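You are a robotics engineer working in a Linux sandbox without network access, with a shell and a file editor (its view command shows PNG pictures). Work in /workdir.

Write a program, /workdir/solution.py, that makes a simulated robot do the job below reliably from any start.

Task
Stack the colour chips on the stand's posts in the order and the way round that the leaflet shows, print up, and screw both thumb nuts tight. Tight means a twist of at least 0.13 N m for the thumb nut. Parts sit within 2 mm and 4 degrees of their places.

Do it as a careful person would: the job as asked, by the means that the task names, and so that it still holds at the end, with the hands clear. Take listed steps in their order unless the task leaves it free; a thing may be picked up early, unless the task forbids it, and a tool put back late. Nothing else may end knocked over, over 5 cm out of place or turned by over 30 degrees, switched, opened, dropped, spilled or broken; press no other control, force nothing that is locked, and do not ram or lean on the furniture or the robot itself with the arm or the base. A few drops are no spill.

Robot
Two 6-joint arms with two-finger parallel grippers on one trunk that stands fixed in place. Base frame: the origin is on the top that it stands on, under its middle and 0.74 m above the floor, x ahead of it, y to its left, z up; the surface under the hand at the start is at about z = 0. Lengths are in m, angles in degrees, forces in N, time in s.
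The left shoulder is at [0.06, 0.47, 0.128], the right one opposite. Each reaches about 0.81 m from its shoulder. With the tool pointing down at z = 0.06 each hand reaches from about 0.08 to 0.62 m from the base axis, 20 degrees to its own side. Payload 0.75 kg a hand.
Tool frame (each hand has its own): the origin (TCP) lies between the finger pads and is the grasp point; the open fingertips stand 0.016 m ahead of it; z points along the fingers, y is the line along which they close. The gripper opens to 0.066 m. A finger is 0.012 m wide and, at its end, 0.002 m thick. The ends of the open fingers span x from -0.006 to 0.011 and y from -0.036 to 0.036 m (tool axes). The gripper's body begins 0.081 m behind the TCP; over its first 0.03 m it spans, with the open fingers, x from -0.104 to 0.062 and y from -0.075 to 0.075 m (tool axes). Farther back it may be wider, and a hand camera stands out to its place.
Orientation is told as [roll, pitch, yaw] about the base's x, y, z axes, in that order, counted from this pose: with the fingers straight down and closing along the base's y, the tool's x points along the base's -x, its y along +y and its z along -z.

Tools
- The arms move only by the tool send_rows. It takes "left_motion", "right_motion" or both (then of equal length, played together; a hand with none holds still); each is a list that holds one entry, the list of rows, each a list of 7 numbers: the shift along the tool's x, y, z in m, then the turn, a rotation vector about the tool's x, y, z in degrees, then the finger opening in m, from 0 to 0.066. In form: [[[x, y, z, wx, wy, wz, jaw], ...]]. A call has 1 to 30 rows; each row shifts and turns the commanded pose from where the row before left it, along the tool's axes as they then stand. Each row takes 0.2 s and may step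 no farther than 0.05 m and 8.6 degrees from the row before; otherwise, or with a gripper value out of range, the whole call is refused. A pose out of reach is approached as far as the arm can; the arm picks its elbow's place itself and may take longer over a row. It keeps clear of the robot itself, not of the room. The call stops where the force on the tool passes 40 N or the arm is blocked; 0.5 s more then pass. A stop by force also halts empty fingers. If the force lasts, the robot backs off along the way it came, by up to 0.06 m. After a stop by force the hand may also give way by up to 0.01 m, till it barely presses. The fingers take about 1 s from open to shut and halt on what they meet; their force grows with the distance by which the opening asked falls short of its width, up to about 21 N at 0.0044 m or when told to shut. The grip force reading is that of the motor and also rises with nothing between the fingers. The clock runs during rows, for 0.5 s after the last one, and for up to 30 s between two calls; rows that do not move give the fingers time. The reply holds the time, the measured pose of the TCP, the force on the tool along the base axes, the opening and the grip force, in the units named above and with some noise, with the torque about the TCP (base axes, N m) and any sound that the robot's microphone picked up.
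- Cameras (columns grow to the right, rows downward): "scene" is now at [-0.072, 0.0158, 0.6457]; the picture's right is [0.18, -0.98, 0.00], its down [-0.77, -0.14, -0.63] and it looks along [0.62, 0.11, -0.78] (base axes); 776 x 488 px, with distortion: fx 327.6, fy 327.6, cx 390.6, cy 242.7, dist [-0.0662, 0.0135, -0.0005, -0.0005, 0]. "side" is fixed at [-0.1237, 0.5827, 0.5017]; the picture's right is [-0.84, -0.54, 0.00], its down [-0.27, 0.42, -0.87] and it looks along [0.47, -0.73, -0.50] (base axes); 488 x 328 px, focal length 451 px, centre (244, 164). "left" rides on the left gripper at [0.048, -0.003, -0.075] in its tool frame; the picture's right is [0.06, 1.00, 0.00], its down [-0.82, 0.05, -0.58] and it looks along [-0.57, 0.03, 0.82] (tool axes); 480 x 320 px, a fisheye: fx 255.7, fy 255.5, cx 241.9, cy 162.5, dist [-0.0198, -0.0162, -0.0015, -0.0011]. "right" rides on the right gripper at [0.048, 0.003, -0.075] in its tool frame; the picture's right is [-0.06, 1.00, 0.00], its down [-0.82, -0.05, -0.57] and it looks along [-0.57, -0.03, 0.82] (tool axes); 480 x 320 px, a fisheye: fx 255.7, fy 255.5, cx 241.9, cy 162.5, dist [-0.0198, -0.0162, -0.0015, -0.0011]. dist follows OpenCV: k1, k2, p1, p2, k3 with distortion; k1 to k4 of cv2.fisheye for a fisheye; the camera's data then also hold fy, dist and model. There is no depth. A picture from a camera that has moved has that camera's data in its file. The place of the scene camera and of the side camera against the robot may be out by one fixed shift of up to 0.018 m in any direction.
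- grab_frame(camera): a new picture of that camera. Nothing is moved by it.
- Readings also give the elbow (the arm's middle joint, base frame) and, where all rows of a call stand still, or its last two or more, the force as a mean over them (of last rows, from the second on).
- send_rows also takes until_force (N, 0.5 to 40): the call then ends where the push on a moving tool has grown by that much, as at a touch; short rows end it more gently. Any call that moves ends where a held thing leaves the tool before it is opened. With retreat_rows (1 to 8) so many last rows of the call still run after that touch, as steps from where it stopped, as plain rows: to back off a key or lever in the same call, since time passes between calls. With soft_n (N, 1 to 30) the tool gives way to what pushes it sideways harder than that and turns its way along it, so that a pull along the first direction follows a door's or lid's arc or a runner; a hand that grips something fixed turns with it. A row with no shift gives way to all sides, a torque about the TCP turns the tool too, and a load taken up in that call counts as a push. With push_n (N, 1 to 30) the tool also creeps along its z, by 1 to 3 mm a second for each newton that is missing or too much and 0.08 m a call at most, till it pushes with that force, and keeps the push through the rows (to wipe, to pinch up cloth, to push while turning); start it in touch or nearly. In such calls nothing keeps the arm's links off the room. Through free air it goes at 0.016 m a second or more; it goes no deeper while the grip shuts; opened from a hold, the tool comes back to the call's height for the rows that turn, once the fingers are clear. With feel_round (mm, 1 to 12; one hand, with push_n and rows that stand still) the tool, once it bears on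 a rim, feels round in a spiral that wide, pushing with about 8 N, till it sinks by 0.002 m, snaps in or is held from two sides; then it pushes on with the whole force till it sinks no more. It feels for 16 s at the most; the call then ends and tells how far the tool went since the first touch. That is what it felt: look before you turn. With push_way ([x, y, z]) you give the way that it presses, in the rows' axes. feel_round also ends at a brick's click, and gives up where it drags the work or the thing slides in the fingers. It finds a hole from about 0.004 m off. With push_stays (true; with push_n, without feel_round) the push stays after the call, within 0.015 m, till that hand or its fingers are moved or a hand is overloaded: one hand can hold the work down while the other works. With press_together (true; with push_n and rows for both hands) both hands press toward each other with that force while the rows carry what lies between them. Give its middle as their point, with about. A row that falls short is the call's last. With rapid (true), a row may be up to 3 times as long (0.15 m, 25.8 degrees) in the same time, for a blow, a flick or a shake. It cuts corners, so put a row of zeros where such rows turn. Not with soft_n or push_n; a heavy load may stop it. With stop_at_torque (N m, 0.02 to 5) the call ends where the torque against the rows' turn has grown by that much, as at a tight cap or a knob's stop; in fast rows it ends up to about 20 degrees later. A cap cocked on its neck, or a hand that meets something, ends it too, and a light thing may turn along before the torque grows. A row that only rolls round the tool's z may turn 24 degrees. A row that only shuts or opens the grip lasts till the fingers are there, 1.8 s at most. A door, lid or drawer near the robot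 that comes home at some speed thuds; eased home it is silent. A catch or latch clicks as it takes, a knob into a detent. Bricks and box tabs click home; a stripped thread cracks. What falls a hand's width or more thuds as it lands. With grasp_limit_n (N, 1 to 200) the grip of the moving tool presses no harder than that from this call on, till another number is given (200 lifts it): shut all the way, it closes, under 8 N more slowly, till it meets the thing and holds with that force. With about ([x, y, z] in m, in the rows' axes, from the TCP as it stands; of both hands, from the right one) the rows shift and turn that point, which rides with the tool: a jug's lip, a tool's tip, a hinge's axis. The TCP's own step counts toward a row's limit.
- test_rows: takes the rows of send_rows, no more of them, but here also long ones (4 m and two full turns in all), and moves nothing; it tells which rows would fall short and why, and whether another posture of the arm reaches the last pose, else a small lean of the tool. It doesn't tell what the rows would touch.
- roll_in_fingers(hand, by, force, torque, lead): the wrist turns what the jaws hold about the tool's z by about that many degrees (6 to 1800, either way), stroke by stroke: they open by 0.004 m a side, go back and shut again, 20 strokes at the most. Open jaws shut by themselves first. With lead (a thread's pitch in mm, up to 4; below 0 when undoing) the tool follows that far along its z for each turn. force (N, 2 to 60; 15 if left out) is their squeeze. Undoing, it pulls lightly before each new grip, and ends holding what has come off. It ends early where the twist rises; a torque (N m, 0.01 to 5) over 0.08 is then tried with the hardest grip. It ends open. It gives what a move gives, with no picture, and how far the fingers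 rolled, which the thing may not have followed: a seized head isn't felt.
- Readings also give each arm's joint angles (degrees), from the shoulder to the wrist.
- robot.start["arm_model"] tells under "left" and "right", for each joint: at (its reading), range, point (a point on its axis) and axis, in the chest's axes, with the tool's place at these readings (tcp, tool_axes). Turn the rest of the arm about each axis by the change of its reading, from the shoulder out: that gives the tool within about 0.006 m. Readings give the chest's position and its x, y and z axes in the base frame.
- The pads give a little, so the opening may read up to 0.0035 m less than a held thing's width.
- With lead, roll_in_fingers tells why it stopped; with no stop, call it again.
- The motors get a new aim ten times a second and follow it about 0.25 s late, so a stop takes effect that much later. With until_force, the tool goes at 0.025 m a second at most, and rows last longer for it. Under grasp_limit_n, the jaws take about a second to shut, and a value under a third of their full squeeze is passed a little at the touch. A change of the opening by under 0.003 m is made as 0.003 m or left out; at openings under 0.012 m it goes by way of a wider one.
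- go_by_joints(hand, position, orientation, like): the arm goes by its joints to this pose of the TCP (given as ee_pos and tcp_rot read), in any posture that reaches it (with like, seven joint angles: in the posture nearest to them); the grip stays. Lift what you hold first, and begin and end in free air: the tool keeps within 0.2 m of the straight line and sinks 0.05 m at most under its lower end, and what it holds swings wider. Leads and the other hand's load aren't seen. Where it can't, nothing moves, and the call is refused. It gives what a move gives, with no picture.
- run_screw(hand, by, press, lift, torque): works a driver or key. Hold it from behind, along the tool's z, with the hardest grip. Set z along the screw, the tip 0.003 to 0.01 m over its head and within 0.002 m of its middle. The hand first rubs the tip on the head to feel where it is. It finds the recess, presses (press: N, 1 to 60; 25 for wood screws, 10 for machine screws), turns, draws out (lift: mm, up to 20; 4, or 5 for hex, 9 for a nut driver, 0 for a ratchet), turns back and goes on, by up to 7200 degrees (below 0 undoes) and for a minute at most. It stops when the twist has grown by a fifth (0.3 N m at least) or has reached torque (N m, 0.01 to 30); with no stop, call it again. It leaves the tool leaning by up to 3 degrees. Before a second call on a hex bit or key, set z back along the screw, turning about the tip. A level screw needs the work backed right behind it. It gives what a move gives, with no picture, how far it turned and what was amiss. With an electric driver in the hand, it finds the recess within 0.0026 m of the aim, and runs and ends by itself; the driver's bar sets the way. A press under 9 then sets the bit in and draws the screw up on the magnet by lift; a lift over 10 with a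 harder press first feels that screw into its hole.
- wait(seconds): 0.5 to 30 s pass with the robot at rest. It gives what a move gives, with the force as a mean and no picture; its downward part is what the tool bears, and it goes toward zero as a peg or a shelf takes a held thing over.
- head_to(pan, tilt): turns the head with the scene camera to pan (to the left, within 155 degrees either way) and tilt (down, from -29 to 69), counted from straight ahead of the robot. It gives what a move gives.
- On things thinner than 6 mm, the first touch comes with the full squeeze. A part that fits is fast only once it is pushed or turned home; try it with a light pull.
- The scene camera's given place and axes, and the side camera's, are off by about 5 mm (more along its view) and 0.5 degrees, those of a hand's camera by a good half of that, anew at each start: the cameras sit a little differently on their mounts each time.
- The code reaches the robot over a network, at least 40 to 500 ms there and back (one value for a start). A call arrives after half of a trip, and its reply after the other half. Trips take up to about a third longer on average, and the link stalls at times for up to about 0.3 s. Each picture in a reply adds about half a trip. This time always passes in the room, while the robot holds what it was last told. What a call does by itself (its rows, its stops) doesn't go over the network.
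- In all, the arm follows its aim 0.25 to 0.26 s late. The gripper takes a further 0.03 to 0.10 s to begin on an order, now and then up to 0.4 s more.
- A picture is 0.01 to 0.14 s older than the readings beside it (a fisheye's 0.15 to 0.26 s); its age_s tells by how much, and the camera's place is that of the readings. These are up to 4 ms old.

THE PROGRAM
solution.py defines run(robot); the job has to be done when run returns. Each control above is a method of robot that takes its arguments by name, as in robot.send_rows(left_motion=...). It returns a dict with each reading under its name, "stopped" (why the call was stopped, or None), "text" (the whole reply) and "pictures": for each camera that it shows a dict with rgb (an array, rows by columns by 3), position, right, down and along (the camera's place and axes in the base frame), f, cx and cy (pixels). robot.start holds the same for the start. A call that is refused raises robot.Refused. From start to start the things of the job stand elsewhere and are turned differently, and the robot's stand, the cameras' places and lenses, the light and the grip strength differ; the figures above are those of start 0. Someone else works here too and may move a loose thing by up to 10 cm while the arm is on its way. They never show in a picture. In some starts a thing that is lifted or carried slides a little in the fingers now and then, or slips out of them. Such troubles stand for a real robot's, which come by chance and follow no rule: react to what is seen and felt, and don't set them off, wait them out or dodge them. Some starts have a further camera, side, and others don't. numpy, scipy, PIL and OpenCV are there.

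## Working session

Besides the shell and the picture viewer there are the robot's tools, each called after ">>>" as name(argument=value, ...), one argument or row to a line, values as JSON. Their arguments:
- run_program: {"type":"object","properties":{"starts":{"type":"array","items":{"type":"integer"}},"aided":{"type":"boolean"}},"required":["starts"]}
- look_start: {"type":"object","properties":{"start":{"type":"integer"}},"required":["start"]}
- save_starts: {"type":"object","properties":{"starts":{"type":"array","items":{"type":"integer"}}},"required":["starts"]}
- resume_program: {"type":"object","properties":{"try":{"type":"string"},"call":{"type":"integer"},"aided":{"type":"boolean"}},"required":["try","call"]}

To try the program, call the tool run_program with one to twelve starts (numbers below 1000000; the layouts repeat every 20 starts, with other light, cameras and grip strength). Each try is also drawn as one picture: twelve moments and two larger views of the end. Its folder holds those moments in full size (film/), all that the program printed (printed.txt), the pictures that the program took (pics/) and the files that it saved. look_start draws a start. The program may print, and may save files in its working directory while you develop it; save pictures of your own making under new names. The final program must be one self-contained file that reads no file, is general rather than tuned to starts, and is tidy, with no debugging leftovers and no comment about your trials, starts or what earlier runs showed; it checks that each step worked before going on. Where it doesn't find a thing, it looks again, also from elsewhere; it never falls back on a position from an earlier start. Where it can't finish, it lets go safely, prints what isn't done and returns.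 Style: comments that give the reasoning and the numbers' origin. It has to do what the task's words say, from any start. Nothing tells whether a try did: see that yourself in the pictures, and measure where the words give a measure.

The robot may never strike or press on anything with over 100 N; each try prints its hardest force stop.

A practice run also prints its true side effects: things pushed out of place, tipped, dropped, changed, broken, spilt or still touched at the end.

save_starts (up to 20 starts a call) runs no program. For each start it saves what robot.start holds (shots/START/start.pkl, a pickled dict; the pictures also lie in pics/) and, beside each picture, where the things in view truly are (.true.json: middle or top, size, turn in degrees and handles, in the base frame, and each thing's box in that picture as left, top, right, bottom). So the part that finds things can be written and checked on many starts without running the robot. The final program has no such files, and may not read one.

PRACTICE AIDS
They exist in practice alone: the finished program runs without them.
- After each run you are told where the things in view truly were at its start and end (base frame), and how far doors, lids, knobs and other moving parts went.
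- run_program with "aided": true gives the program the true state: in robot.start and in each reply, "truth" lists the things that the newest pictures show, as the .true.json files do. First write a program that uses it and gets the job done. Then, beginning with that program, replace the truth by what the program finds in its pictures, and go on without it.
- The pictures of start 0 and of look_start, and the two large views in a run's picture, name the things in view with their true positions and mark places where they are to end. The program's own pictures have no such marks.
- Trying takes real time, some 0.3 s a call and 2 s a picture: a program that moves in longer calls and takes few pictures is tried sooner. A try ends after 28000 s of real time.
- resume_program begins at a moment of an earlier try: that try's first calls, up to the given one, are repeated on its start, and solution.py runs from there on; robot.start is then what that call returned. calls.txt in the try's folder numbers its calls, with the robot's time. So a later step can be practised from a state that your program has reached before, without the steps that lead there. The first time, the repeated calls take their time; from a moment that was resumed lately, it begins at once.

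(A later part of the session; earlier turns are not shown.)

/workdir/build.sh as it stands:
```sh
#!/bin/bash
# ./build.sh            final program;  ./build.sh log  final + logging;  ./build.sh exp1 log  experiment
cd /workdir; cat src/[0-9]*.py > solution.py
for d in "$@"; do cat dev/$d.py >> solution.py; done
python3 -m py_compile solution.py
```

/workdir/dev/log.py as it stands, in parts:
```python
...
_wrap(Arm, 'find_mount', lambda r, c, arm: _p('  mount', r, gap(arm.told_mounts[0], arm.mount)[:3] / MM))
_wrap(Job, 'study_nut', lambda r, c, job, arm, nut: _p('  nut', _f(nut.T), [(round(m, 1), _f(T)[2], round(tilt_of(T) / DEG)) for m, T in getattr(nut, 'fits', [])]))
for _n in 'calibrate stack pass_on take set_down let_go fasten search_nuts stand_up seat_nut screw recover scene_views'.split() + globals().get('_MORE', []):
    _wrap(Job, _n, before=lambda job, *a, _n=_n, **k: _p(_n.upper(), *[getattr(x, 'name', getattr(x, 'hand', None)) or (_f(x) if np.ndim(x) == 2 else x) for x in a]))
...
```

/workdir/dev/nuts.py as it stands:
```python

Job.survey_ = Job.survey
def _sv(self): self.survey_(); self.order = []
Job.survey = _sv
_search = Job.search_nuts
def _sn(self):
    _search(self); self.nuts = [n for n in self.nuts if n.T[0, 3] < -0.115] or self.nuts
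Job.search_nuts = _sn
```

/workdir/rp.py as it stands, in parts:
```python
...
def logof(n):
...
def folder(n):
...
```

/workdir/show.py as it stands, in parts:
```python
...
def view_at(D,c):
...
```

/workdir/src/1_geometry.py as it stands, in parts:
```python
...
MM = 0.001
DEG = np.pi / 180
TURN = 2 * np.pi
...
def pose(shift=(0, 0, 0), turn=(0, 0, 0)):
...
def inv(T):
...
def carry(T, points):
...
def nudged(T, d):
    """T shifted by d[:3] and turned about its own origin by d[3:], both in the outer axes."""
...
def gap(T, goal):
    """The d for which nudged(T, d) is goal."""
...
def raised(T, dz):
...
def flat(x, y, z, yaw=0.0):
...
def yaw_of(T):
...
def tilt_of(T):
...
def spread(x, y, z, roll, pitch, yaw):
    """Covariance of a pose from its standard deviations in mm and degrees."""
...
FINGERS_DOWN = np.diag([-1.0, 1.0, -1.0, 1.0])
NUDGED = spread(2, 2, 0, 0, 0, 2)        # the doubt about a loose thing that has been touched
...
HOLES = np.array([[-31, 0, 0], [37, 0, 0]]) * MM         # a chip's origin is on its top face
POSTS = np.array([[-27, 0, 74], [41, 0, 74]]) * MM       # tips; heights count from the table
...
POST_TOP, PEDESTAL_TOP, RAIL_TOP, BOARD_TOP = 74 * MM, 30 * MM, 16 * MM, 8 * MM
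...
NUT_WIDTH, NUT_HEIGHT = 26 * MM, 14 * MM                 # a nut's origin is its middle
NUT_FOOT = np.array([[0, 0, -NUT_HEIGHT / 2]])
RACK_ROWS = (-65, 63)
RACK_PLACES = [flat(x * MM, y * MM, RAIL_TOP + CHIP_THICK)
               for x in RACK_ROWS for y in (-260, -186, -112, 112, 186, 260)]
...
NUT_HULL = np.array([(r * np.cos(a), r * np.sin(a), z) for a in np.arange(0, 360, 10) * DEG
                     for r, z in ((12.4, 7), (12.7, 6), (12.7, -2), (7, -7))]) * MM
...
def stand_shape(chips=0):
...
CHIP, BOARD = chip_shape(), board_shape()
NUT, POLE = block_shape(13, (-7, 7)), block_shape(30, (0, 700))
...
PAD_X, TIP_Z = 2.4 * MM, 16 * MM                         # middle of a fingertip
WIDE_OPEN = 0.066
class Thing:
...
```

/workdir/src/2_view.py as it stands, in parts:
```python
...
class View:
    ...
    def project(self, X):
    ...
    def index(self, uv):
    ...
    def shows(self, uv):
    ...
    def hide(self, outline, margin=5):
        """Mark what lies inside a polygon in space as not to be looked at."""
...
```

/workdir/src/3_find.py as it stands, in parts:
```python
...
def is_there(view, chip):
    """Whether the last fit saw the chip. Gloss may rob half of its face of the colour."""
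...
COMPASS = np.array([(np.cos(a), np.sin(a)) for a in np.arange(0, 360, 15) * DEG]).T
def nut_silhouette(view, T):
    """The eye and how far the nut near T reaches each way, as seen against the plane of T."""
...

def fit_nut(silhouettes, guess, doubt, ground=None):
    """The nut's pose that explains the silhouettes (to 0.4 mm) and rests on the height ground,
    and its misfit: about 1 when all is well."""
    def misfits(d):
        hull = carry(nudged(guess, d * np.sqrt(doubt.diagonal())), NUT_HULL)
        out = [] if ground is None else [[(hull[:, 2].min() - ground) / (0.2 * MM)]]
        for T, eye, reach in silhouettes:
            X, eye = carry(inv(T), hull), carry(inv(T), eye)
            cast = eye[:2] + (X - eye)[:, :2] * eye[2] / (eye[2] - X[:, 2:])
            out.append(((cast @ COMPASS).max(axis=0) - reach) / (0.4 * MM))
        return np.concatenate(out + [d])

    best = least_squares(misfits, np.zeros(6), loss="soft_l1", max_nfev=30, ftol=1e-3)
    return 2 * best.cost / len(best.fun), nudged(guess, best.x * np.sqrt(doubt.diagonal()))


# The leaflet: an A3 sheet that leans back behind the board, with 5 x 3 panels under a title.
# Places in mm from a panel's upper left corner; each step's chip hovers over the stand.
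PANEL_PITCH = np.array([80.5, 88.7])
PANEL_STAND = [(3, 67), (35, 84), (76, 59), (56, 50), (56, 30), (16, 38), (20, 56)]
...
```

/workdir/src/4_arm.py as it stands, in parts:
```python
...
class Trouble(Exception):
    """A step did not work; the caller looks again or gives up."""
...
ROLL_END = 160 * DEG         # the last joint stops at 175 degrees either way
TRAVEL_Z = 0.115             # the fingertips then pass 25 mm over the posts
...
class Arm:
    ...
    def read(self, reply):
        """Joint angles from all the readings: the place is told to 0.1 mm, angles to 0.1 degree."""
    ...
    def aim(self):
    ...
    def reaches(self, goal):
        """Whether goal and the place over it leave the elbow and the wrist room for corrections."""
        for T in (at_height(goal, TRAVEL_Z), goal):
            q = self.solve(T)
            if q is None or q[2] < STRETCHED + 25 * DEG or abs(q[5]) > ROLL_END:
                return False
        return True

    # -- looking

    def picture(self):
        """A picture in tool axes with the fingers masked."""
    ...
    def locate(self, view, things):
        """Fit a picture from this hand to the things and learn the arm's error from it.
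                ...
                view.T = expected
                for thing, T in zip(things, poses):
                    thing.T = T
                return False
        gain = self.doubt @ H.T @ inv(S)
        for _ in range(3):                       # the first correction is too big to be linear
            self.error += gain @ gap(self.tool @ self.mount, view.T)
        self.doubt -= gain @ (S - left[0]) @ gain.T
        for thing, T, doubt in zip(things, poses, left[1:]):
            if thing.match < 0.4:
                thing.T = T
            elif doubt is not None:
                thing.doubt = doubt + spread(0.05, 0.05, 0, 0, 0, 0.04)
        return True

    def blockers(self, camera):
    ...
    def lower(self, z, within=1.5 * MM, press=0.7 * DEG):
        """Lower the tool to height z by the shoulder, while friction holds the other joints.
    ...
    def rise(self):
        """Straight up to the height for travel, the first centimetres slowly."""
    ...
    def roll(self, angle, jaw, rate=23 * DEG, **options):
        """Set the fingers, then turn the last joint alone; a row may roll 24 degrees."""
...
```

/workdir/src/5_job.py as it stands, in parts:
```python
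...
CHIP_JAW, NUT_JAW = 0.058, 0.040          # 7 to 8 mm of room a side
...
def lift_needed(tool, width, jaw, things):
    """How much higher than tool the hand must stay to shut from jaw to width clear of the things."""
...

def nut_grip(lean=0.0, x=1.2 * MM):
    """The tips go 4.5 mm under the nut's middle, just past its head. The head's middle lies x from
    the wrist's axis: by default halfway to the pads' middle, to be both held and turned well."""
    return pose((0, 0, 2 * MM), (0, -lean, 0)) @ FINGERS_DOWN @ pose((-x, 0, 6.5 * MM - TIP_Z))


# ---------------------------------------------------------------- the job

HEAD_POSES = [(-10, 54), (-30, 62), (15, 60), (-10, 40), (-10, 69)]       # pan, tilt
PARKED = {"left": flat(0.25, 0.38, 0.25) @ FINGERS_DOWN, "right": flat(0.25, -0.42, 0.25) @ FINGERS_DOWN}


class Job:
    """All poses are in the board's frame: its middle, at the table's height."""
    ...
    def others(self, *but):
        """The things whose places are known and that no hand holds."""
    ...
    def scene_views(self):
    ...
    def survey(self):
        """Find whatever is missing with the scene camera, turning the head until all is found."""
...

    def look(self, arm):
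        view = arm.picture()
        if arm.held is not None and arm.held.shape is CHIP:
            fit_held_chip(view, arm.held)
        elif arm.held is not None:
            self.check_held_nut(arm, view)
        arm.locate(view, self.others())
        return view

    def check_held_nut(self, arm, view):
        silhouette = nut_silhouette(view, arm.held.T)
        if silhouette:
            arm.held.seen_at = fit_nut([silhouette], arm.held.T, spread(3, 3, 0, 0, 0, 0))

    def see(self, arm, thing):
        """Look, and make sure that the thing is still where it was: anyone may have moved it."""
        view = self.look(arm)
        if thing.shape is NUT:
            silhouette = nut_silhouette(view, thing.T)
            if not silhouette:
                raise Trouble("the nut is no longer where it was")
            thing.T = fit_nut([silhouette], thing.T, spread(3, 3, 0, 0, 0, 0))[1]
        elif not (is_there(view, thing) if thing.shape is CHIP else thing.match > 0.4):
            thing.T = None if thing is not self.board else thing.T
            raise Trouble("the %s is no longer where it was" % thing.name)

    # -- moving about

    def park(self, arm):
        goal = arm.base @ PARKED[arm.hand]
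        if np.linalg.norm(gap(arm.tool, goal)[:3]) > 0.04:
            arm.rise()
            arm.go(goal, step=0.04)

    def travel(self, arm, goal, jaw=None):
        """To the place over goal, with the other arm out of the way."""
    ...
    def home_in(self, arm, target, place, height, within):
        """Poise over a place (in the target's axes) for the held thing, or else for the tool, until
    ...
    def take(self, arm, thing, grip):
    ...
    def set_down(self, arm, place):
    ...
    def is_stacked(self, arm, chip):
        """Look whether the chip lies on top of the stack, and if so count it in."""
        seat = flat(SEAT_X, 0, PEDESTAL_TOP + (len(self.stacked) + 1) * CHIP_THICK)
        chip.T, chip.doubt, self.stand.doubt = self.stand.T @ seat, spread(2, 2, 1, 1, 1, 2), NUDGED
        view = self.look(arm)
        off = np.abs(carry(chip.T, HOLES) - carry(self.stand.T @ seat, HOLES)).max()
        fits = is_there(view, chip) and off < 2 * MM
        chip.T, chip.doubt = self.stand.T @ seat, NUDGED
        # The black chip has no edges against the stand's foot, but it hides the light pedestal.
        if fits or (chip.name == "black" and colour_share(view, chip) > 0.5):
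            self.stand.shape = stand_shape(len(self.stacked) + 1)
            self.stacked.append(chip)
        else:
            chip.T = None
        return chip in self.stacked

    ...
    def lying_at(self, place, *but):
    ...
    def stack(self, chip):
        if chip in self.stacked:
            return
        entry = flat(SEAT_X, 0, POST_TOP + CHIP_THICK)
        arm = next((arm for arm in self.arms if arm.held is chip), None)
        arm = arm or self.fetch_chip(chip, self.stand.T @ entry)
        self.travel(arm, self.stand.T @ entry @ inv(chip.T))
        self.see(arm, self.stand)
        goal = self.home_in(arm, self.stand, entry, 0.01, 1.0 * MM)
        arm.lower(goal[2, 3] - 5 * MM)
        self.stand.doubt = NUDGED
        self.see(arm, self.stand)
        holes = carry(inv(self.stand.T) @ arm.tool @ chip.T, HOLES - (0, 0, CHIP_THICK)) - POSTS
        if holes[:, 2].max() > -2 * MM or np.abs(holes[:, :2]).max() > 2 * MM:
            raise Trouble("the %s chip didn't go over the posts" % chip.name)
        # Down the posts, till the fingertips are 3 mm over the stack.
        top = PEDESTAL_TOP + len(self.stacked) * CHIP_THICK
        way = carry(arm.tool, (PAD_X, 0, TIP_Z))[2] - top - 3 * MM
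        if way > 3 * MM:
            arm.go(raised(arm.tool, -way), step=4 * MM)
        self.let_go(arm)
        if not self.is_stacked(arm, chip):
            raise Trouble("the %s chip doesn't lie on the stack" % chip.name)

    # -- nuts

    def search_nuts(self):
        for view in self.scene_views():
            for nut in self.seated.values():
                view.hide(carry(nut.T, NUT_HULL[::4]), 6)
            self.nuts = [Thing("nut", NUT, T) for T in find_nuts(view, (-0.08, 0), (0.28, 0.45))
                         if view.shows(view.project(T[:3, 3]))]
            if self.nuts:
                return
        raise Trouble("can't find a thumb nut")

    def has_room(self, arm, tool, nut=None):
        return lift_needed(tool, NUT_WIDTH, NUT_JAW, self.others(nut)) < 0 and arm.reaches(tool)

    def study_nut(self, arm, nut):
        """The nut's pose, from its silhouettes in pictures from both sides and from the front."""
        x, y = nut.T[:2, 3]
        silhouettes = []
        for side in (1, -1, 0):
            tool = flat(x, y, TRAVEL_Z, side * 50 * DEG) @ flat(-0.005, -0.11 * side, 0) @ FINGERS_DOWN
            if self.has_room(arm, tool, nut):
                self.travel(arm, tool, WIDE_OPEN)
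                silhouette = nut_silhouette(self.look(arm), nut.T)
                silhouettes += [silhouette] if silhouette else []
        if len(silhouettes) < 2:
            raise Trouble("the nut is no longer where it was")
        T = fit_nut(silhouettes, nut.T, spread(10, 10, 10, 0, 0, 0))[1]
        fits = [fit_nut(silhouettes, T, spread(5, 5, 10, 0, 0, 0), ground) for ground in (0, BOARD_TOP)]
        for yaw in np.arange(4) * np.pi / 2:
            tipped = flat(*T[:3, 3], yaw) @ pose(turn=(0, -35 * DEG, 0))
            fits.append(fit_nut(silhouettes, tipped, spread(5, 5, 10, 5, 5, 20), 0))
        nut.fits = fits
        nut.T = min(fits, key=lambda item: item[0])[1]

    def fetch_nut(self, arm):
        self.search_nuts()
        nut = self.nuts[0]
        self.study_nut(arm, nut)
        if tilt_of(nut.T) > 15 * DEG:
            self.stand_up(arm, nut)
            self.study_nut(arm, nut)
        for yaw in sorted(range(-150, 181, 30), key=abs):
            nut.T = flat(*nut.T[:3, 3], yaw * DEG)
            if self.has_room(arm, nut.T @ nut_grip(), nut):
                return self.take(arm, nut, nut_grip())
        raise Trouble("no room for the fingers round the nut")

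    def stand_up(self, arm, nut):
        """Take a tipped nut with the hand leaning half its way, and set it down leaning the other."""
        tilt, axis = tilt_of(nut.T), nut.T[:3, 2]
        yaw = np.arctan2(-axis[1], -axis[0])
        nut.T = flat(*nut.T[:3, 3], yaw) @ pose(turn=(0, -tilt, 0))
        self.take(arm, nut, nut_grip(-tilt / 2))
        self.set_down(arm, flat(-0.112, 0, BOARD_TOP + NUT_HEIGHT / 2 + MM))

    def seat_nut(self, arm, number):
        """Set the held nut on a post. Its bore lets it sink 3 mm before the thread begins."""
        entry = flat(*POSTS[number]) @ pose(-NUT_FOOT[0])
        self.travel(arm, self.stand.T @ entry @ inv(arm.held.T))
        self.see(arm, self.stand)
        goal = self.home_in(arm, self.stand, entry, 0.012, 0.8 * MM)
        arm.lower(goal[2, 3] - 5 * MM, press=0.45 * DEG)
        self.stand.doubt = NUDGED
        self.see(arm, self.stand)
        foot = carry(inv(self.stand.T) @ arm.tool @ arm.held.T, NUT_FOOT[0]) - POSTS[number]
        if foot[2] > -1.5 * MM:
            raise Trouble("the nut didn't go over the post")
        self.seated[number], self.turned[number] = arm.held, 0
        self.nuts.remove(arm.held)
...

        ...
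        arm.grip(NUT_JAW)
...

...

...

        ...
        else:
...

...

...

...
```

View /workdir/v/s.png

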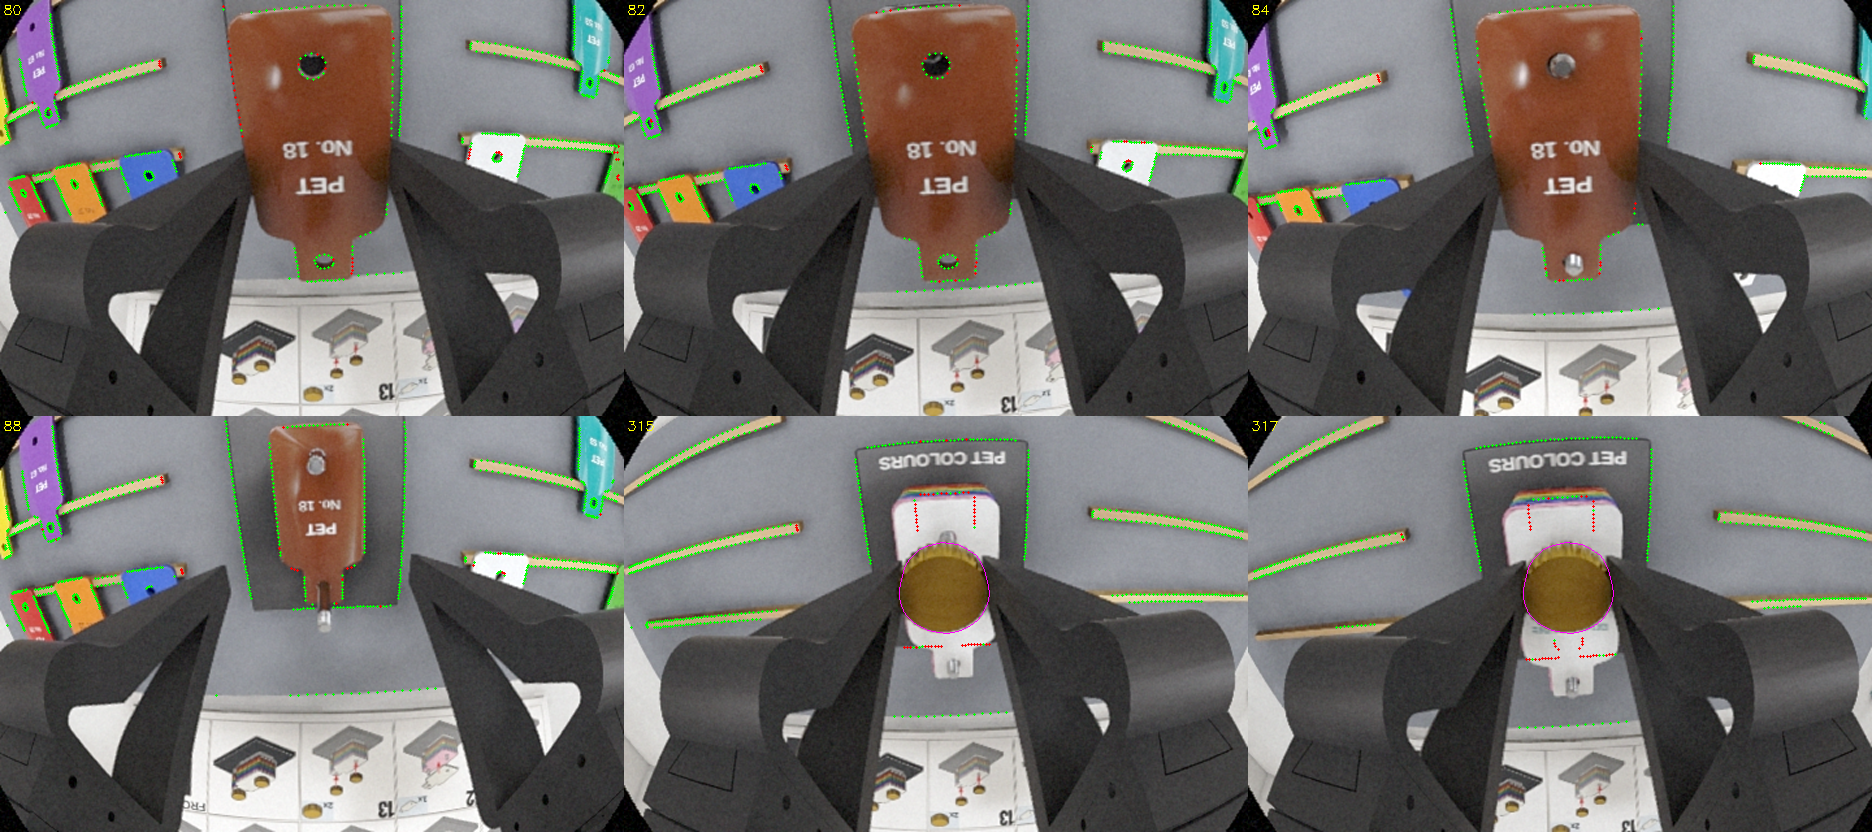

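```bash
cd /workdir && cp -r src /tmp/src_v1 && python3 - <<'E'
import re
p='src/4_arm.py';s=open(p).read()
old=s[s.index("        for thing, T, doubt in zip(things, poses, left[1:]):"):s.index("        return True\n\n    def blockers")]
new='''        for thing, T, doubt in zip(things, poses, left[1:]):
            # A glimpse of one edge, or a jump of three deviations, is more likely a neighbour's edge.
            if thing.seen < 55 or thing.match < 0.55 or np.linalg.norm(gap(T, thing.T)[:3]) > 6 * MM:
                thing.T = T
            elif doubt is not None:
                thing.doubt = doubt + spread(0.05, 0.05, 0, 0, 0, 0.04)
'''
s=s.replace(old,new);open(p,'w').write(s)

p='src/5_job.py';s=open(p).read()
def sub(a,b,new):
    global s
    i=s.index(a);j=s.index(b,i) if b else len(s)
    s=s[:i]+new+s[j:]
sub("def nut_grip(","# ---------------------------------------------------------------- the job",'''def nut_grip(lean=0.0, x=1.2 * MM):
    """The tool's pose in the nut's axes, with the tips just past the head. The head's middle lies x
    from the wrist's axis: by default halfway to the pads' middle, to be both held and turned well."""
    return pose((0, 0, 2 * MM), (0, -lean, 0)) @ FINGERS_DOWN @ pose((-x, 0, 6.5 * MM - TIP_Z))


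def resting(T, ground):
    """A nut's pose T, brought down onto the height ground."""
    return raised(T, ground - carry(T, NUT_HULL)[:, 2].min())


''')
sub("    def look(self, arm):","    # -- moving about",'''    def look(self, arm):
        """One picture tells how the held thing sits, where the hand is and where the things are."""
        view = arm.picture()
        if arm.held is not None:
            (fit_held_chip if arm.held.shape is CHIP else follow_nut)(view, arm.held)
        arm.locate(view, self.others())
        return view

    def see(self, arm, thing):
        """Look, and make sure that the thing is still where it was: anyone may have moved it."""
        if thing.shape is CHIP:
            thing.doubt = thing.doubt + NUDGED
        view = self.look(arm)
        if thing.shape is NUT:
            there = follow_nut(view, thing)
        elif thing.shape is CHIP:
            there = is_there(view, thing)
        else:
            there = thing.match > 0.4 or thing.seen < 15        # a held chip can hide the whole stand
        if not there:
            if thing is not self.board:
                thing.T = None
            raise Trouble("the %s is no longer where it was" % thing.name)

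''')
sub("        self.travel(arm, self.stand.T @ entry @ inv(chip.T))","        goal = self.home_in(arm, self.stand, entry, 0.01",'''        # A stop 7 cm short of the stand, from where the chip doesn't hide it.
        beside = pose((0, np.copysign(0.07, gap(self.stand.T, arm.tool)[1]), 0))
        self.travel(arm, beside @ self.stand.T @ entry @ inv(chip.T))
        self.see(arm, self.stand)
''')
sub("        off = np.abs(carry(chip.T, HOLES)","        chip.T, chip.doubt = self.stand.T @ seat, NUDGED",'''        # A hole that had missed its post would be a post's width off, or as high as its tip.
        off = np.abs(carry(chip.T, HOLES) - carry(self.stand.T @ seat, HOLES))
        fits = is_there(view, chip) and np.all(off < (3.5 * MM, 3.5 * MM, 5 * MM))
''')
sub("    # -- nuts",None,'''    # -- nuts

    def has_room(self, arm, tool, nut=None):
        return lift_needed(tool, NUT_WIDTH, NUT_JAW, self.others(nut)) < 0 and arm.reaches(tool)

    def ground_at(self, T):
        """The height of whatever lies under a place."""
        tops = [high[2] for thing in (self.board, self.stand) for low, high in thing.shape.boxes
                if np.all(np.abs(carry(inv(thing.T), T[:3, 3]) - (low + high) / 2)[:2] < (high - low)[:2] / 2)]
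        return max(tops, default=0)

    def find_nut(self, arm):
        """A loose nut: a brass patch in the scene camera that a close look bears out."""
        for view in self.scene_views():
            for nut in self.seated.values():
                view.hide(carry(nut.T, NUT_HULL[::4]), 6)
            self.nuts = [Thing("nut", NUT, T) for T in find_nuts(view, (-0.05, 0), (0.3, 0.45))
                         if view.shows(view.project(T[:3, 3]))]
            # The stack's yellow and orange edges can pass for brass, so the stand comes last.
            for nut in sorted(self.nuts, key=lambda nut: -np.linalg.norm(gap(self.stand.T, nut.T)[:2])):
                if self.study_nut(arm, nut):
                    return nut
                nut.T = None
        raise Trouble("can't find a thumb nut")

    def study_nut(self, arm, nut):
        """The nut's pose, from its silhouettes as seen from three sides. Tells whether they fit a nut."""
        x, y = nut.T[:2, 3]
        silhouettes = []
        for yaw, aside in ((50, -0.11), (-50, 0.11), (0, 0), (100, -0.11), (-100, 0.11), (0, -0.11), (0, 0.11)):
            tool = flat(x, y, TRAVEL_Z, yaw * DEG) @ flat(-0.005, aside, 0) @ FINGERS_DOWN
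            if len(silhouettes) < 3 and self.has_room(arm, tool, nut):
                self.travel(arm, tool, WIDE_OPEN)
                silhouette = nut_silhouette(self.look(arm), flat(*nut.T[:3, 3]))
                silhouettes += [silhouette] if silhouette else []
        if len(silhouettes) < 2:
            return False
        misfit, nut.T = nut_pose(silhouettes, self.ground_at)
        return misfit < 6

    def fetch_nut(self, arm):
        nut = self.find_nut(arm)
        for _ in range(3):                       # one that is upside down goes by way of its side
            if tilt_of(nut.T) > 0.1:
                self.stand_up(arm, nut)
                if not self.study_nut(arm, nut):
                    raise Trouble("the nut has rolled away")
        for yaw in sorted(range(-150, 181, 30), key=abs) if tilt_of(nut.T) < 0.1 else ():
            nut.T = flat(*nut.T[:3, 3], yaw * DEG)
            if self.has_room(arm, nut.T @ nut_grip(), nut):
                return self.take(arm, nut, nut_grip())
        raise Trouble("can't get the fingers round the nut")

    def spare_place(self, arm, nut, grip, tilt=0.0):
        """A pose between the emptied rails where the nut can be set down with that grip, or None."""
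        for y in (-0.15, -0.22, 0.15):
            for yaw in sorted(range(-135, 181, 45), key=abs):
                place = resting(flat(-0.072, y, 0, yaw * DEG) @ pose(turn=(0, -tilt, 0)), BOARD_TOP + MM)
                if self.has_room(arm, place @ grip, nut) and not self.lying_at(place, nut):
                    return place
        return None

    def stand_up(self, arm, nut):
        """Take a tipped nut with the hand leaning its way, and set it down leaning the other. The
        gripper's body clears the table up to 40 degrees either way."""
        tilt, axis = tilt_of(nut.T), nut.T[:3, 2]
        turn = min(tilt, 80 * DEG)
        yaws = np.arange(8) * TURN / 8 if tilt > 170 * DEG else [np.arctan2(-axis[1], -axis[0])]
        for yaw in yaws:
            for sign in (1, -1):
                T = flat(*nut.T[:3, 3], yaw + np.pi * (sign < 0)) @ pose(turn=(0, -sign * tilt, 0))
                grip = nut_grip(sign * (turn / 2 - tilt))
                if self.has_room(arm, T @ grip, nut):
                    place = self.spare_place(arm, nut, grip, sign * (tilt - turn))
                    if place is not None:
                        nut.T = T
                        self.take(arm, nut, grip)
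                        return self.set_down(arm, place)
        raise Trouble("can't get the fingers round the tipped nut")

    def seat_nut(self, arm, number):
        """Set the held nut on a post. Its bore lets it sink 3 mm before the thread begins."""
        nut, gripped = arm.held, arm.held.T
        entry = flat(*POSTS[number]) @ pose(-NUT_FOOT[0])
        self.travel(arm, self.stand.T @ entry @ inv(nut.T))
        self.see(arm, self.stand)
        goal = self.home_in(arm, self.stand, entry, 0.012, 0.8 * MM)
        # One camera can't tell a slide down the pads from a slide across them.
        if np.linalg.norm(gap(gripped, nut.T)[:3]) > 1 * MM:
            raise Trouble("the nut has slid in the fingers")
        arm.lower(goal[2, 3] - 5 * MM, press=0.45 * DEG)
        self.stand.doubt = NUDGED
        self.see(arm, self.stand)
        if carry(arm.tool @ nut.T, NUT_FOOT[0])[2] > POST_TOP - 1.5 * MM:
            raise Trouble("the nut didn't go over the post")
        self.nuts.remove(nut)
        self.seated[number], self.turned[number] = nut, 0
        nut.T, arm.held = arm.tool @ nut.T, None

    def regrip_nut(self, arm, number, back, x, within):
        """Open, turn the wrist back, and make sure that the post stands x from the wrist's axis."""
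        arm.grip(NUT_JAW)
        arm.roll(max(-back, -ROLL_END - arm.q[5]), NUT_JAW)
        self.stand.doubt = NUDGED
        self.see(arm, self.stand)
        yaw = yaw_of(inv(self.stand.T) @ arm.tool @ FINGERS_DOWN)
        grip = flat(*POSTS[number, :2], 0.075, yaw) @ nut_grip(0, x)       # halfway down the thread
        off = gap(arm.tool, self.stand.T @ grip)
        if np.linalg.norm(off[:2]) > within or not -6 * MM < off[2] < 3 * MM:
            self.home_in(arm, self.stand, grip, 0.012, 1.0 * MM)
        arm.lower(grip[2, 3], within=2 * MM)

    def screw(self, arm, number):
        """Run the nut down in strokes of the wrist. Longer ones than 270 degrees drag the loose stand."""
        while self.turned[number] < 1.5 * THREAD:
            start = arm.q[5]
            free = THREAD - 0.4 * TURN - self.turned[number]        # a quick stroke stops 20 degrees late
            snug = free > 0 and arm.roll(min(ROLL_END - start, free), 0, stop_at_torque=0.15)
            if not snug and free < ROLL_END - start:
                snug = arm.roll(ROLL_END - arm.q[5], 0, 6 * DEG, stop_at_torque=0.08)
            if arm.opening < 0.018:
                del self.seated[number]
                raise Trouble("the nut is not on its post")
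            self.turned[number] += arm.q[5] - start
            if snug and self.tighten(arm, number):
                arm.grip(NUT_JAW)
                arm.rise()
                return self.tight.add(number)
            self.regrip_nut(arm, number, 270 * DEG, 0, 2.5 * MM)
        raise Trouble("the nut doesn't come tight")

    def tighten(self, arm, number):
        """Wind the wrist up against the nut, held in the pads' middle. The joint gives 0.14 N m for each
        degree that its aim leads it and loses 0.06 N m to friction, so 2 degrees put 0.22 N m on the
        nut: well over the 0.13 N m asked for, and short of what turns the stand."""
        self.regrip_nut(arm, number, 90 * DEG, PAD_X, 1.0 * MM)
        arm.grip(0)
        for _ in range(20):
            arm.roll(3 * DEG, 0)
            if arm.aim[5] - arm.q[5] > 2 * DEG:
                return True
        return False

    def fasten(self, number):
        goal = self.stand.T @ flat(*POSTS[number]) @ nut_grip()
        arm = next((arm for arm in self.arms if arm.reaches(goal)), self.arms[0])
        if number in self.seated:
            self.travel(arm, goal, NUT_JAW)
            self.regrip_nut(arm, number, 180 * DEG, 0, 0)
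        else:
            self.put_away(arm)                   # a nut that has failed to go on gets a fresh grip
            self.fetch_nut(arm)
            self.seat_nut(arm, number)
        self.screw(arm, number)

    # -- the whole

    def put_away(self, arm):
        """Set down whatever the hand holds, on a free place."""
        thing = arm.held
        if thing is None:
            return
        if thing.shape is NUT:
            place = self.spare_place(arm, thing, inv(thing.T))
        else:
            place = next((place for place in RACK_PLACES
                          if not self.lying_at(place) and arm.reaches(place @ inv(thing.T))), None)
        if place is None:
            raise Trouble("no room to set the %s down" % thing.name)
        self.set_down(arm, place)

    def persist(self, step, *arguments):
        """Try a step till it has worked, looking afresh for whatever got lost on the way."""
        for tries_left in reversed(range(6)):
            try:
                self.take_stock()
                self.survey()
                return step(*arguments)
            except Trouble as trouble:
                if not tries_left:
                    raise
                print("Trying again:", trouble)

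    def take_stock(self):
        """Bring both hands into free air, and find out whether they still hold what they held."""
        for arm in self.arms:
            if arm.jaw == 0:
                arm.grip(0)                      # emptied fingers take a second to shut
                if arm.held is not None and arm.opening < 0.018:
                    arm.held.T, arm.held = None, None
                if arm.held is None:
                    arm.grip(min(max(arm.opening + 0.016, NUT_JAW), WIDE_OPEN))
            arm.rise()

    def do(self):
        for arm in self.arms:
            self.persist(self.calibrate, arm)
        for name in self.order:
            self.persist(self.stack, self.chips[name])
        for number in range(len(POSTS)):
            self.persist(self.fasten, number)

    def leave(self):
        """End with empty hands that are clear of the work, as far as each move allows."""
        for step, *arguments in [(self.take_stock,), *((s, arm) for s in (self.put_away, self.park) for arm in self.arms)]:
            try:
                step(*arguments)
            except Trouble as trouble:
                print("While leaving:", trouble)

    def undone(self):
        chips = ["the %s chip is not stacked" % name for name, chip in self.chips.items() if chip not in self.stacked]
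        return chips + ["nut %d is not tight" % (number + 1) for number in range(len(POSTS)) if number not in self.tight]


def run(robot):
    job = Job(robot)
    try:
        job.do()
    except Trouble as trouble:
        print("Giving up:", trouble)
    job.leave()
    print("Not done: " + "; ".join(job.undone()) if job.undone() else "All chips are stacked and both nuts are tight.")
''')
open(p,'w').write(s)

p='src/3_find.py';s=open(p).read()
s=s.replace('''

# The leaflet: an A3''','''

def follow_nut(view, nut):
    """Shift the nut, level, onto its silhouette. Tells whether it has one."""
    silhouette = nut_silhouette(view, flat(*nut.T[:3, 3]))
    if silhouette:
        nut.T = fit_nut([silhouette], nut.T, spread(3, 3, 0, 0, 0, 0))[1]
    return silhouette is not None


def nut_pose(silhouettes, ground_at):
    """The misfit and pose of the best of the ways in which a nut can rest: upright, on its head,
    on its side, or tipped by 35 degrees onto the rims of its collar and its head."""
    T = fit_nut(silhouettes, silhouettes[0][0], spread(10, 10, 10, 0, 0, 0))[1]
    grounds = {ground_at(T @ flat(*way * 8 * MM, 0)) for way in COMPASS.T[::6]}      # it may be at an edge
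    fits = [fit_nut(silhouettes, T @ pose(turn=(0, tilt, 0)), spread(5, 5, 10, 0, 0, 0), ground)
            for tilt in (0, np.pi) for ground in grounds]
    for yaw in np.arange(4) * TURN / 4:
        for tilt, play in ((35 * DEG, 2), (90 * DEG, 0)):
            guess = T @ flat(0, 0, 0, yaw) @ pose(turn=(0, -tilt, 0))
            fits.append(fit_nut(silhouettes, guess, spread(5, 5, 10, play, play, 30), min(grounds)))
    nut_pose.fits = fits
    return min(fits, key=lambda item: item[0])


# The leaflet: an A3''')
open(p,'w').write(s)
p='src/1_geometry.py';s=open(p).read()
s=s.replace("NUT_FOOT = np","THREAD = 6 * TURN                                        # from a nut's first bite to its seat\nNUT_FOOT = np")
open(p,'w').write(s)
p='dev/log.py';s=open(p).read()
s=s.replace("getattr(nut, 'fits', [])","sorted(getattr(nut_pose, 'fits', []), key=lambda f: f[0])[:4]").replace("search_nuts stand_up seat_nut screw recover","find_nut stand_up seat_nut screw tighten put_away study_chip")
open(p,'w').write(s)
open('dev/nuts.py','w').write('''
Job.survey_ = Job.survey
def _sv(self): self.survey_(); self.order = []
Job.survey = _sv
_find_nuts = find_nuts
def find_nuts(*a): return [T for T in _find_nuts(*a) if T[0, 3] < -0.12]
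_spare = Job.spare_place
def _sp(self, arm, nut, grip, tilt=0.0):
    return resting(flat(-0.112, 0, 0) @ pose(turn=(0, -tilt, 0)), BOARD_TOP + MM)
Job.spare_place = _sp
''')
E
./build.sh nuts log; cat > t19.py <<'E'
from show import *
import time
class J: pass
for run in ('11:4','11:6','11:18','10:4','10:6','10:8','10:18','12:2','12:7','12:15'):
    D=logof(run);lines=open(folder(run)+'/printed.txt').read().split('\n')
    for i,l in enumerate(lines):
        if '  nut [' in l:
            x=np.array(l.split('[')[1].split(']')[0].split(),float)[:3]*MM
            sil=[]
            for m in lines[i-3:i]:
                if 'look' in m:
                    v,th,held=view_at(D,int(m.split()[0]));s=nut_silhouette(v,flat(x[0]+.002,x[1],.012))
                    if s: sil.append(s)
            j=J();j.board=Thing('b',BOARD,np.eye(4));j.stand=Thing('s',stand_shape(),flat(-.013,0,0))
            t=time.time();m,T=nut_pose(sil,lambda T:Job.ground_at(j,T))
            print(run,len(sil),(T[:3,3]/MM).round(1),T[:3,2],[(round(m,1),round(T[2,3]/MM,1),round(tilt_of(T)/DEG)) for m,T in sorted(nut_pose.fits,key=lambda f:f[0])[:4]],'%.1fs'%(time.time()-t))
E
python3 t19.py | sed 's/np.float64//g'
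```

```text
11:4 3 [-244.4  -46.     7.3] [-0.  0.  1.] [((0.4), (7.3), 0), ((0.7), (7.4), 5), ((0.8), (7.7), 23), ((0.9), (7.6), 19)] 0.1s
11:4 3 [-149.5 -211.8    9.3] [-0.59 -0.02  0.81] [((0.5), (9.3), 36), ((0.6), (9.3), 36), ((2.6), (8.5), 0), ((2.7), (9.0), 21)] 0.1s
11:4 3 [-149.5 -211.6    9.2] [-0.58 -0.03  0.82] [((0.6), (9.2), 35), ((0.6), (9.2), 35), ((2.6), (8.5), 0), ((2.7), (9.0), 21)] 0.2s
11:4 3 [-149.5 -211.6    9.2] [-0.58 -0.03  0.81] [((0.5), (9.2), 36), ((0.5), (9.2), 36), ((0.5), (9.2), 35), ((2.6), (8.5), 0)] 0.1s
11:4 3 [-149.5 -211.7    9.2] [-0.58 -0.02  0.81] [((0.5), (9.2), 36), ((0.5), (9.2), 36), ((0.5), (9.2), 36), ((2.6), (8.5), 0)] 0.2s
11:4 3 [-149.5 -211.6    9.2] [-0.58 -0.02  0.81] [((0.5), (9.2), 36), ((0.6), (9.2), 36), ((0.6), (9.2), 36), ((2.6), (8.5), 0)] 0.1s
11:6 3 [-132.2  -20.8   15.2] [-0. -0.  1.] [((0.9), (15.2), 0), ((1.4), (19.7), 180), ((1.9), (15.2), 0), ((2.1), (15.3), 9)] 0.2s
11:6 3 [-185.4  -94.7    7.2] [-0. -0.  1.] [((0.3), (7.2), 0), ((0.7), (7.3), 5), ((0.7), (7.3), 4), ((0.8), (7.2), 2)] 0.1s
11:18 2 [-150.1   60.8    9.9] [-0.56 -0.06  0.82] [((0.3), (9.9), 35), ((0.4), (9.9), 35), ((1.6), (9.7), 34), ((1.6), (9.3), 22)] 0.1s
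11:18 2 [-150.1   60.7    9.8] [-0.57 -0.06  0.82] [((0.3), (9.8), 35), ((0.4), (9.8), 35), ((1.6), (9.5), 27), ((1.6), (9.7), 34)] 0.1s
11:18 2 [-150.    60.7    9.7] [-0.56 -0.07  0.83] [((0.3), (9.7), 34), ((0.4), (9.7), 34), ((1.5), (9.4), 26), ((1.6), (9.7), 35)] 0.1s
11:18 2 [-150.    60.7    9.7] [-0.56 -0.07  0.83] [((0.3), (9.7), 34), ((0.4), (9.7), 34), ((1.5), (9.2), 22), ((1.6), (9.7), 35)] 0.1s
11:18 2 [-150.    60.6    9.7] [-0.56 -0.06  0.82] [((0.3), (9.7), 35), ((0.4), (9.7), 35), ((1.5), (9.4), 26), ((1.6), (9.7), 34)] 0.1s
10:18 2 [-151.6   58.8    7.1] [0.16 0.58 0.8 ] [((6.4), (7.1), 37), ((6.4), (7.1), 37), ((8.0), (8.3), 35), ((8.2), (8.4), 35)] 0.1s
10:18 2 [-151.4   58.6    6.6] [0.14 0.61 0.78] [((6.8), (6.6), 39), ((6.9), (6.5), 38), ((8.5), (8.1), 36), ((8.9), (8.2), 35)] 0.1s
10:18 2 [-151.7   58.9    7.6] [0.22 0.52 0.83] [((5.0), (7.6), 34), ((5.0), (7.4), 35), ((6.4), (8.3), 35), ((6.4), (8.8), 36)] 0.1s
12:2 3 [-191.    29.9    6.6] [ 0. -0.  1.] [((0.3), (6.6), 0), ((0.7), (6.7), 1), ((0.7), (6.6), 1), ((0.7), (6.6), 1)] 0.1s
12:7 2 [-211.8  -34.3    6.3] [0. 0. 1.] [((0.3), (6.3), 0), ((0.9), (10.6), 180), ((0.9), (6.3), 0), ((0.9), (6.3), 0)] 0.1s
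12:7 2 [-211.8  -34.4    6.4] [ 0. -0.  1.] [((0.4), (6.4), 0), ((0.9), (10.6), 180), ((1.0), (6.4), 1), ((1.0), (6.4), 0)] 0.1s
12:15 3 [-221.9   -0.7    6.6] [-0.  0.  1.] [((0.4), (6.6), 0), ((0.8), (6.6), 2), ((0.8), (6.6), 2), ((0.8), (10.9), 180)] 0.2s
```

```bash
cd /workdir && python3 - <<'E'
p='src/3_find.py';s=open(p).read()
def sub(a,b,new):
    global s
    i=s.index(a);j=s.index(b,i) if b else len(s)
    s=s[:i]+new+s[j:]
sub("def fit_nut(","def follow_nut",'''def fit_nut(silhouettes, guess, free):
    """The nut's pose that explains the silhouettes, changed only in the parts of a nudge that free
    lists, and its misfit: about 1 when they are met to 0.4 mm."""
    basis = np.diag([MM] * 3 + [DEG] * 3)[free]

    def misfits(d):
        hull, out = carry(nudged(guess, d @ basis), NUT_HULL), []
        for T, eye, reach in silhouettes:
            X, eye = carry(inv(T), hull), carry(inv(T), eye)
            cast = eye[:2] + (X - eye)[:, :2] * eye[2] / (eye[2] - X[:, 2:])
            out.append(((cast @ COMPASS).max(axis=0) - reach) / (0.4 * MM))
        return np.concatenate(out)

    best = least_squares(misfits, np.zeros(len(free)), loss="soft_l1", max_nfev=30, ftol=1e-3)
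    return 2 * best.cost / len(best.fun), nudged(guess, best.x @ basis)


def resting(T, ground):
    """A nut's pose T, brought down onto the height ground."""
    return raised(T, ground - carry(T, NUT_HULL)[:, 2].min())


''')
s=s.replace("nut.T = fit_nut([silhouette], nut.T, spread(3, 3, 0, 0, 0, 0))[1]","nut.T = fit_nut([silhouette], nut.T, [0, 1])[1]")
sub("    T = fit_nut(silhouettes, silhouettes[0][0]","    nut_pose.fits",'''    middle = fit_nut(silhouettes, silhouettes[0][0], [0, 1, 2])[1]
    grounds = {ground_at(middle @ flat(*way * 8 * MM, 0)) for way in COMPASS.T[::6]}    # it may be at an edge
    fits = []
    for tilt, yaw in [(0, 0), (180, 0)] + [(tilt, yaw) for tilt in (35, 90) for yaw in (0, 90, 180, 270)]:
        guess = middle @ flat(0, 0, 0, yaw * DEG) @ pose(turn=(0, -tilt * DEG, 0))
        free = [0, 1, 5] if tilt % 180 else [0, 1]
        fits += [fit_nut(silhouettes, resting(guess, ground), free) for ground in grounds]
''')
open(p,'w').write(s)
p='src/5_job.py';s=open(p).read()
sub("def resting(","# ---------------------------------------------------------------- the job","")
open(p,'w').write(s)
E
./build.sh nuts log; python3 t19.py | sed 's/np.float64//g; s/((/(/g' | awk '!s[$1 int($3)]++' ; python3 t19.py | sed 's/np.float64//g; s/((/(/g' | sed -n '2p;7,8p'
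```

```text
11:4 3 [-244.5  -46.     7. ] [0. 0. 1.] [(0.5), (7.0), 0), (2.5), (9.7), 35), (2.8), (9.7), 35), (2.9), (9.7), 35)] 0.1s
11:6 3 [-132.2  -20.8   15. ] [0. 0. 1.] [(1.1), (15.0), 0), (3.4), (17.7), 35), (3.5), (17.7), 35), (3.5), (17.7), 35)] 0.1s
11:18 2 [-150.1   60.9    9.7] [-0.57 -0.07  0.82] [(0.4), (9.7), 35), (0.4), (9.7), 35), (1.9), (9.7), 35), (1.9), (9.7), 35)] 0.1s
10:18 2 [-151.4   58.7    9.7] [-0.06  0.57  0.82] [(8.3), (9.7), 35), (8.3), (9.7), 35), (9.5), (7.0), 0), (9.5), (9.7), 35)] 0.0s
12:2 3 [-191.    29.9    7. ] [0. 0. 1.] [(0.4), (7.0), 0), (3.8), (9.7), 35), (3.9), (9.7), 35), (4.0), (9.7), 35)] 0.0s
12:7 2 [-211.6  -34.3    7. ] [0. 0. 1.] [(0.8), (7.0), 0), (4.5), (9.7), 35), (4.6), (9.7), 35), (4.9), (9.7), 35)] 0.0s
12:15 3 [-221.9   -0.7    7. ] [0. 0. 1.] [(0.5), (7.0), 0), (3.9), (9.7), 35), (3.9), (9.7), 35), (4.3), (9.7), 35)] 0.0s
11:4 3 [-149.4 -211.8    9.7] [-0.57 -0.03  0.82] [(0.8), (9.7), 35), (0.8), (9.7), 35), (3.4), (7.0), 0), (3.4), (9.7), 35)] 0.0s
11:6 3 [-132.2  -20.8   15. ] [0. 0. 1.] [(1.1), (15.0), 0), (3.4), (17.7), 35), (3.5), (17.7), 35), (3.5), (17.7), 35)] 0.1s
11:6 3 [-185.4  -94.7    7. ] [0. 0. 1.] [(0.4), (7.0), 0), (2.8), (9.7), 35), (2.8), (9.7), 35), (2.9), (9.7), 35)] 0.1s
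```

```bash
cd /workdir
./build.sh nuts log && tail -5 solution.py && ls runs | tail -3
```

```text
    _R = Logged(robot); t = time.process_time()
    try: _run(_R)
    except Exception: traceback.print_exc(file=__import__('sys').stdout)
    if type(robot).__name__ != 'Replay': _R.save(_looks)
    _p('END cpu %.0f' % (time.process_time() - t)); print('\n' * 3000)
012_start2
012_start4
012_start7
```

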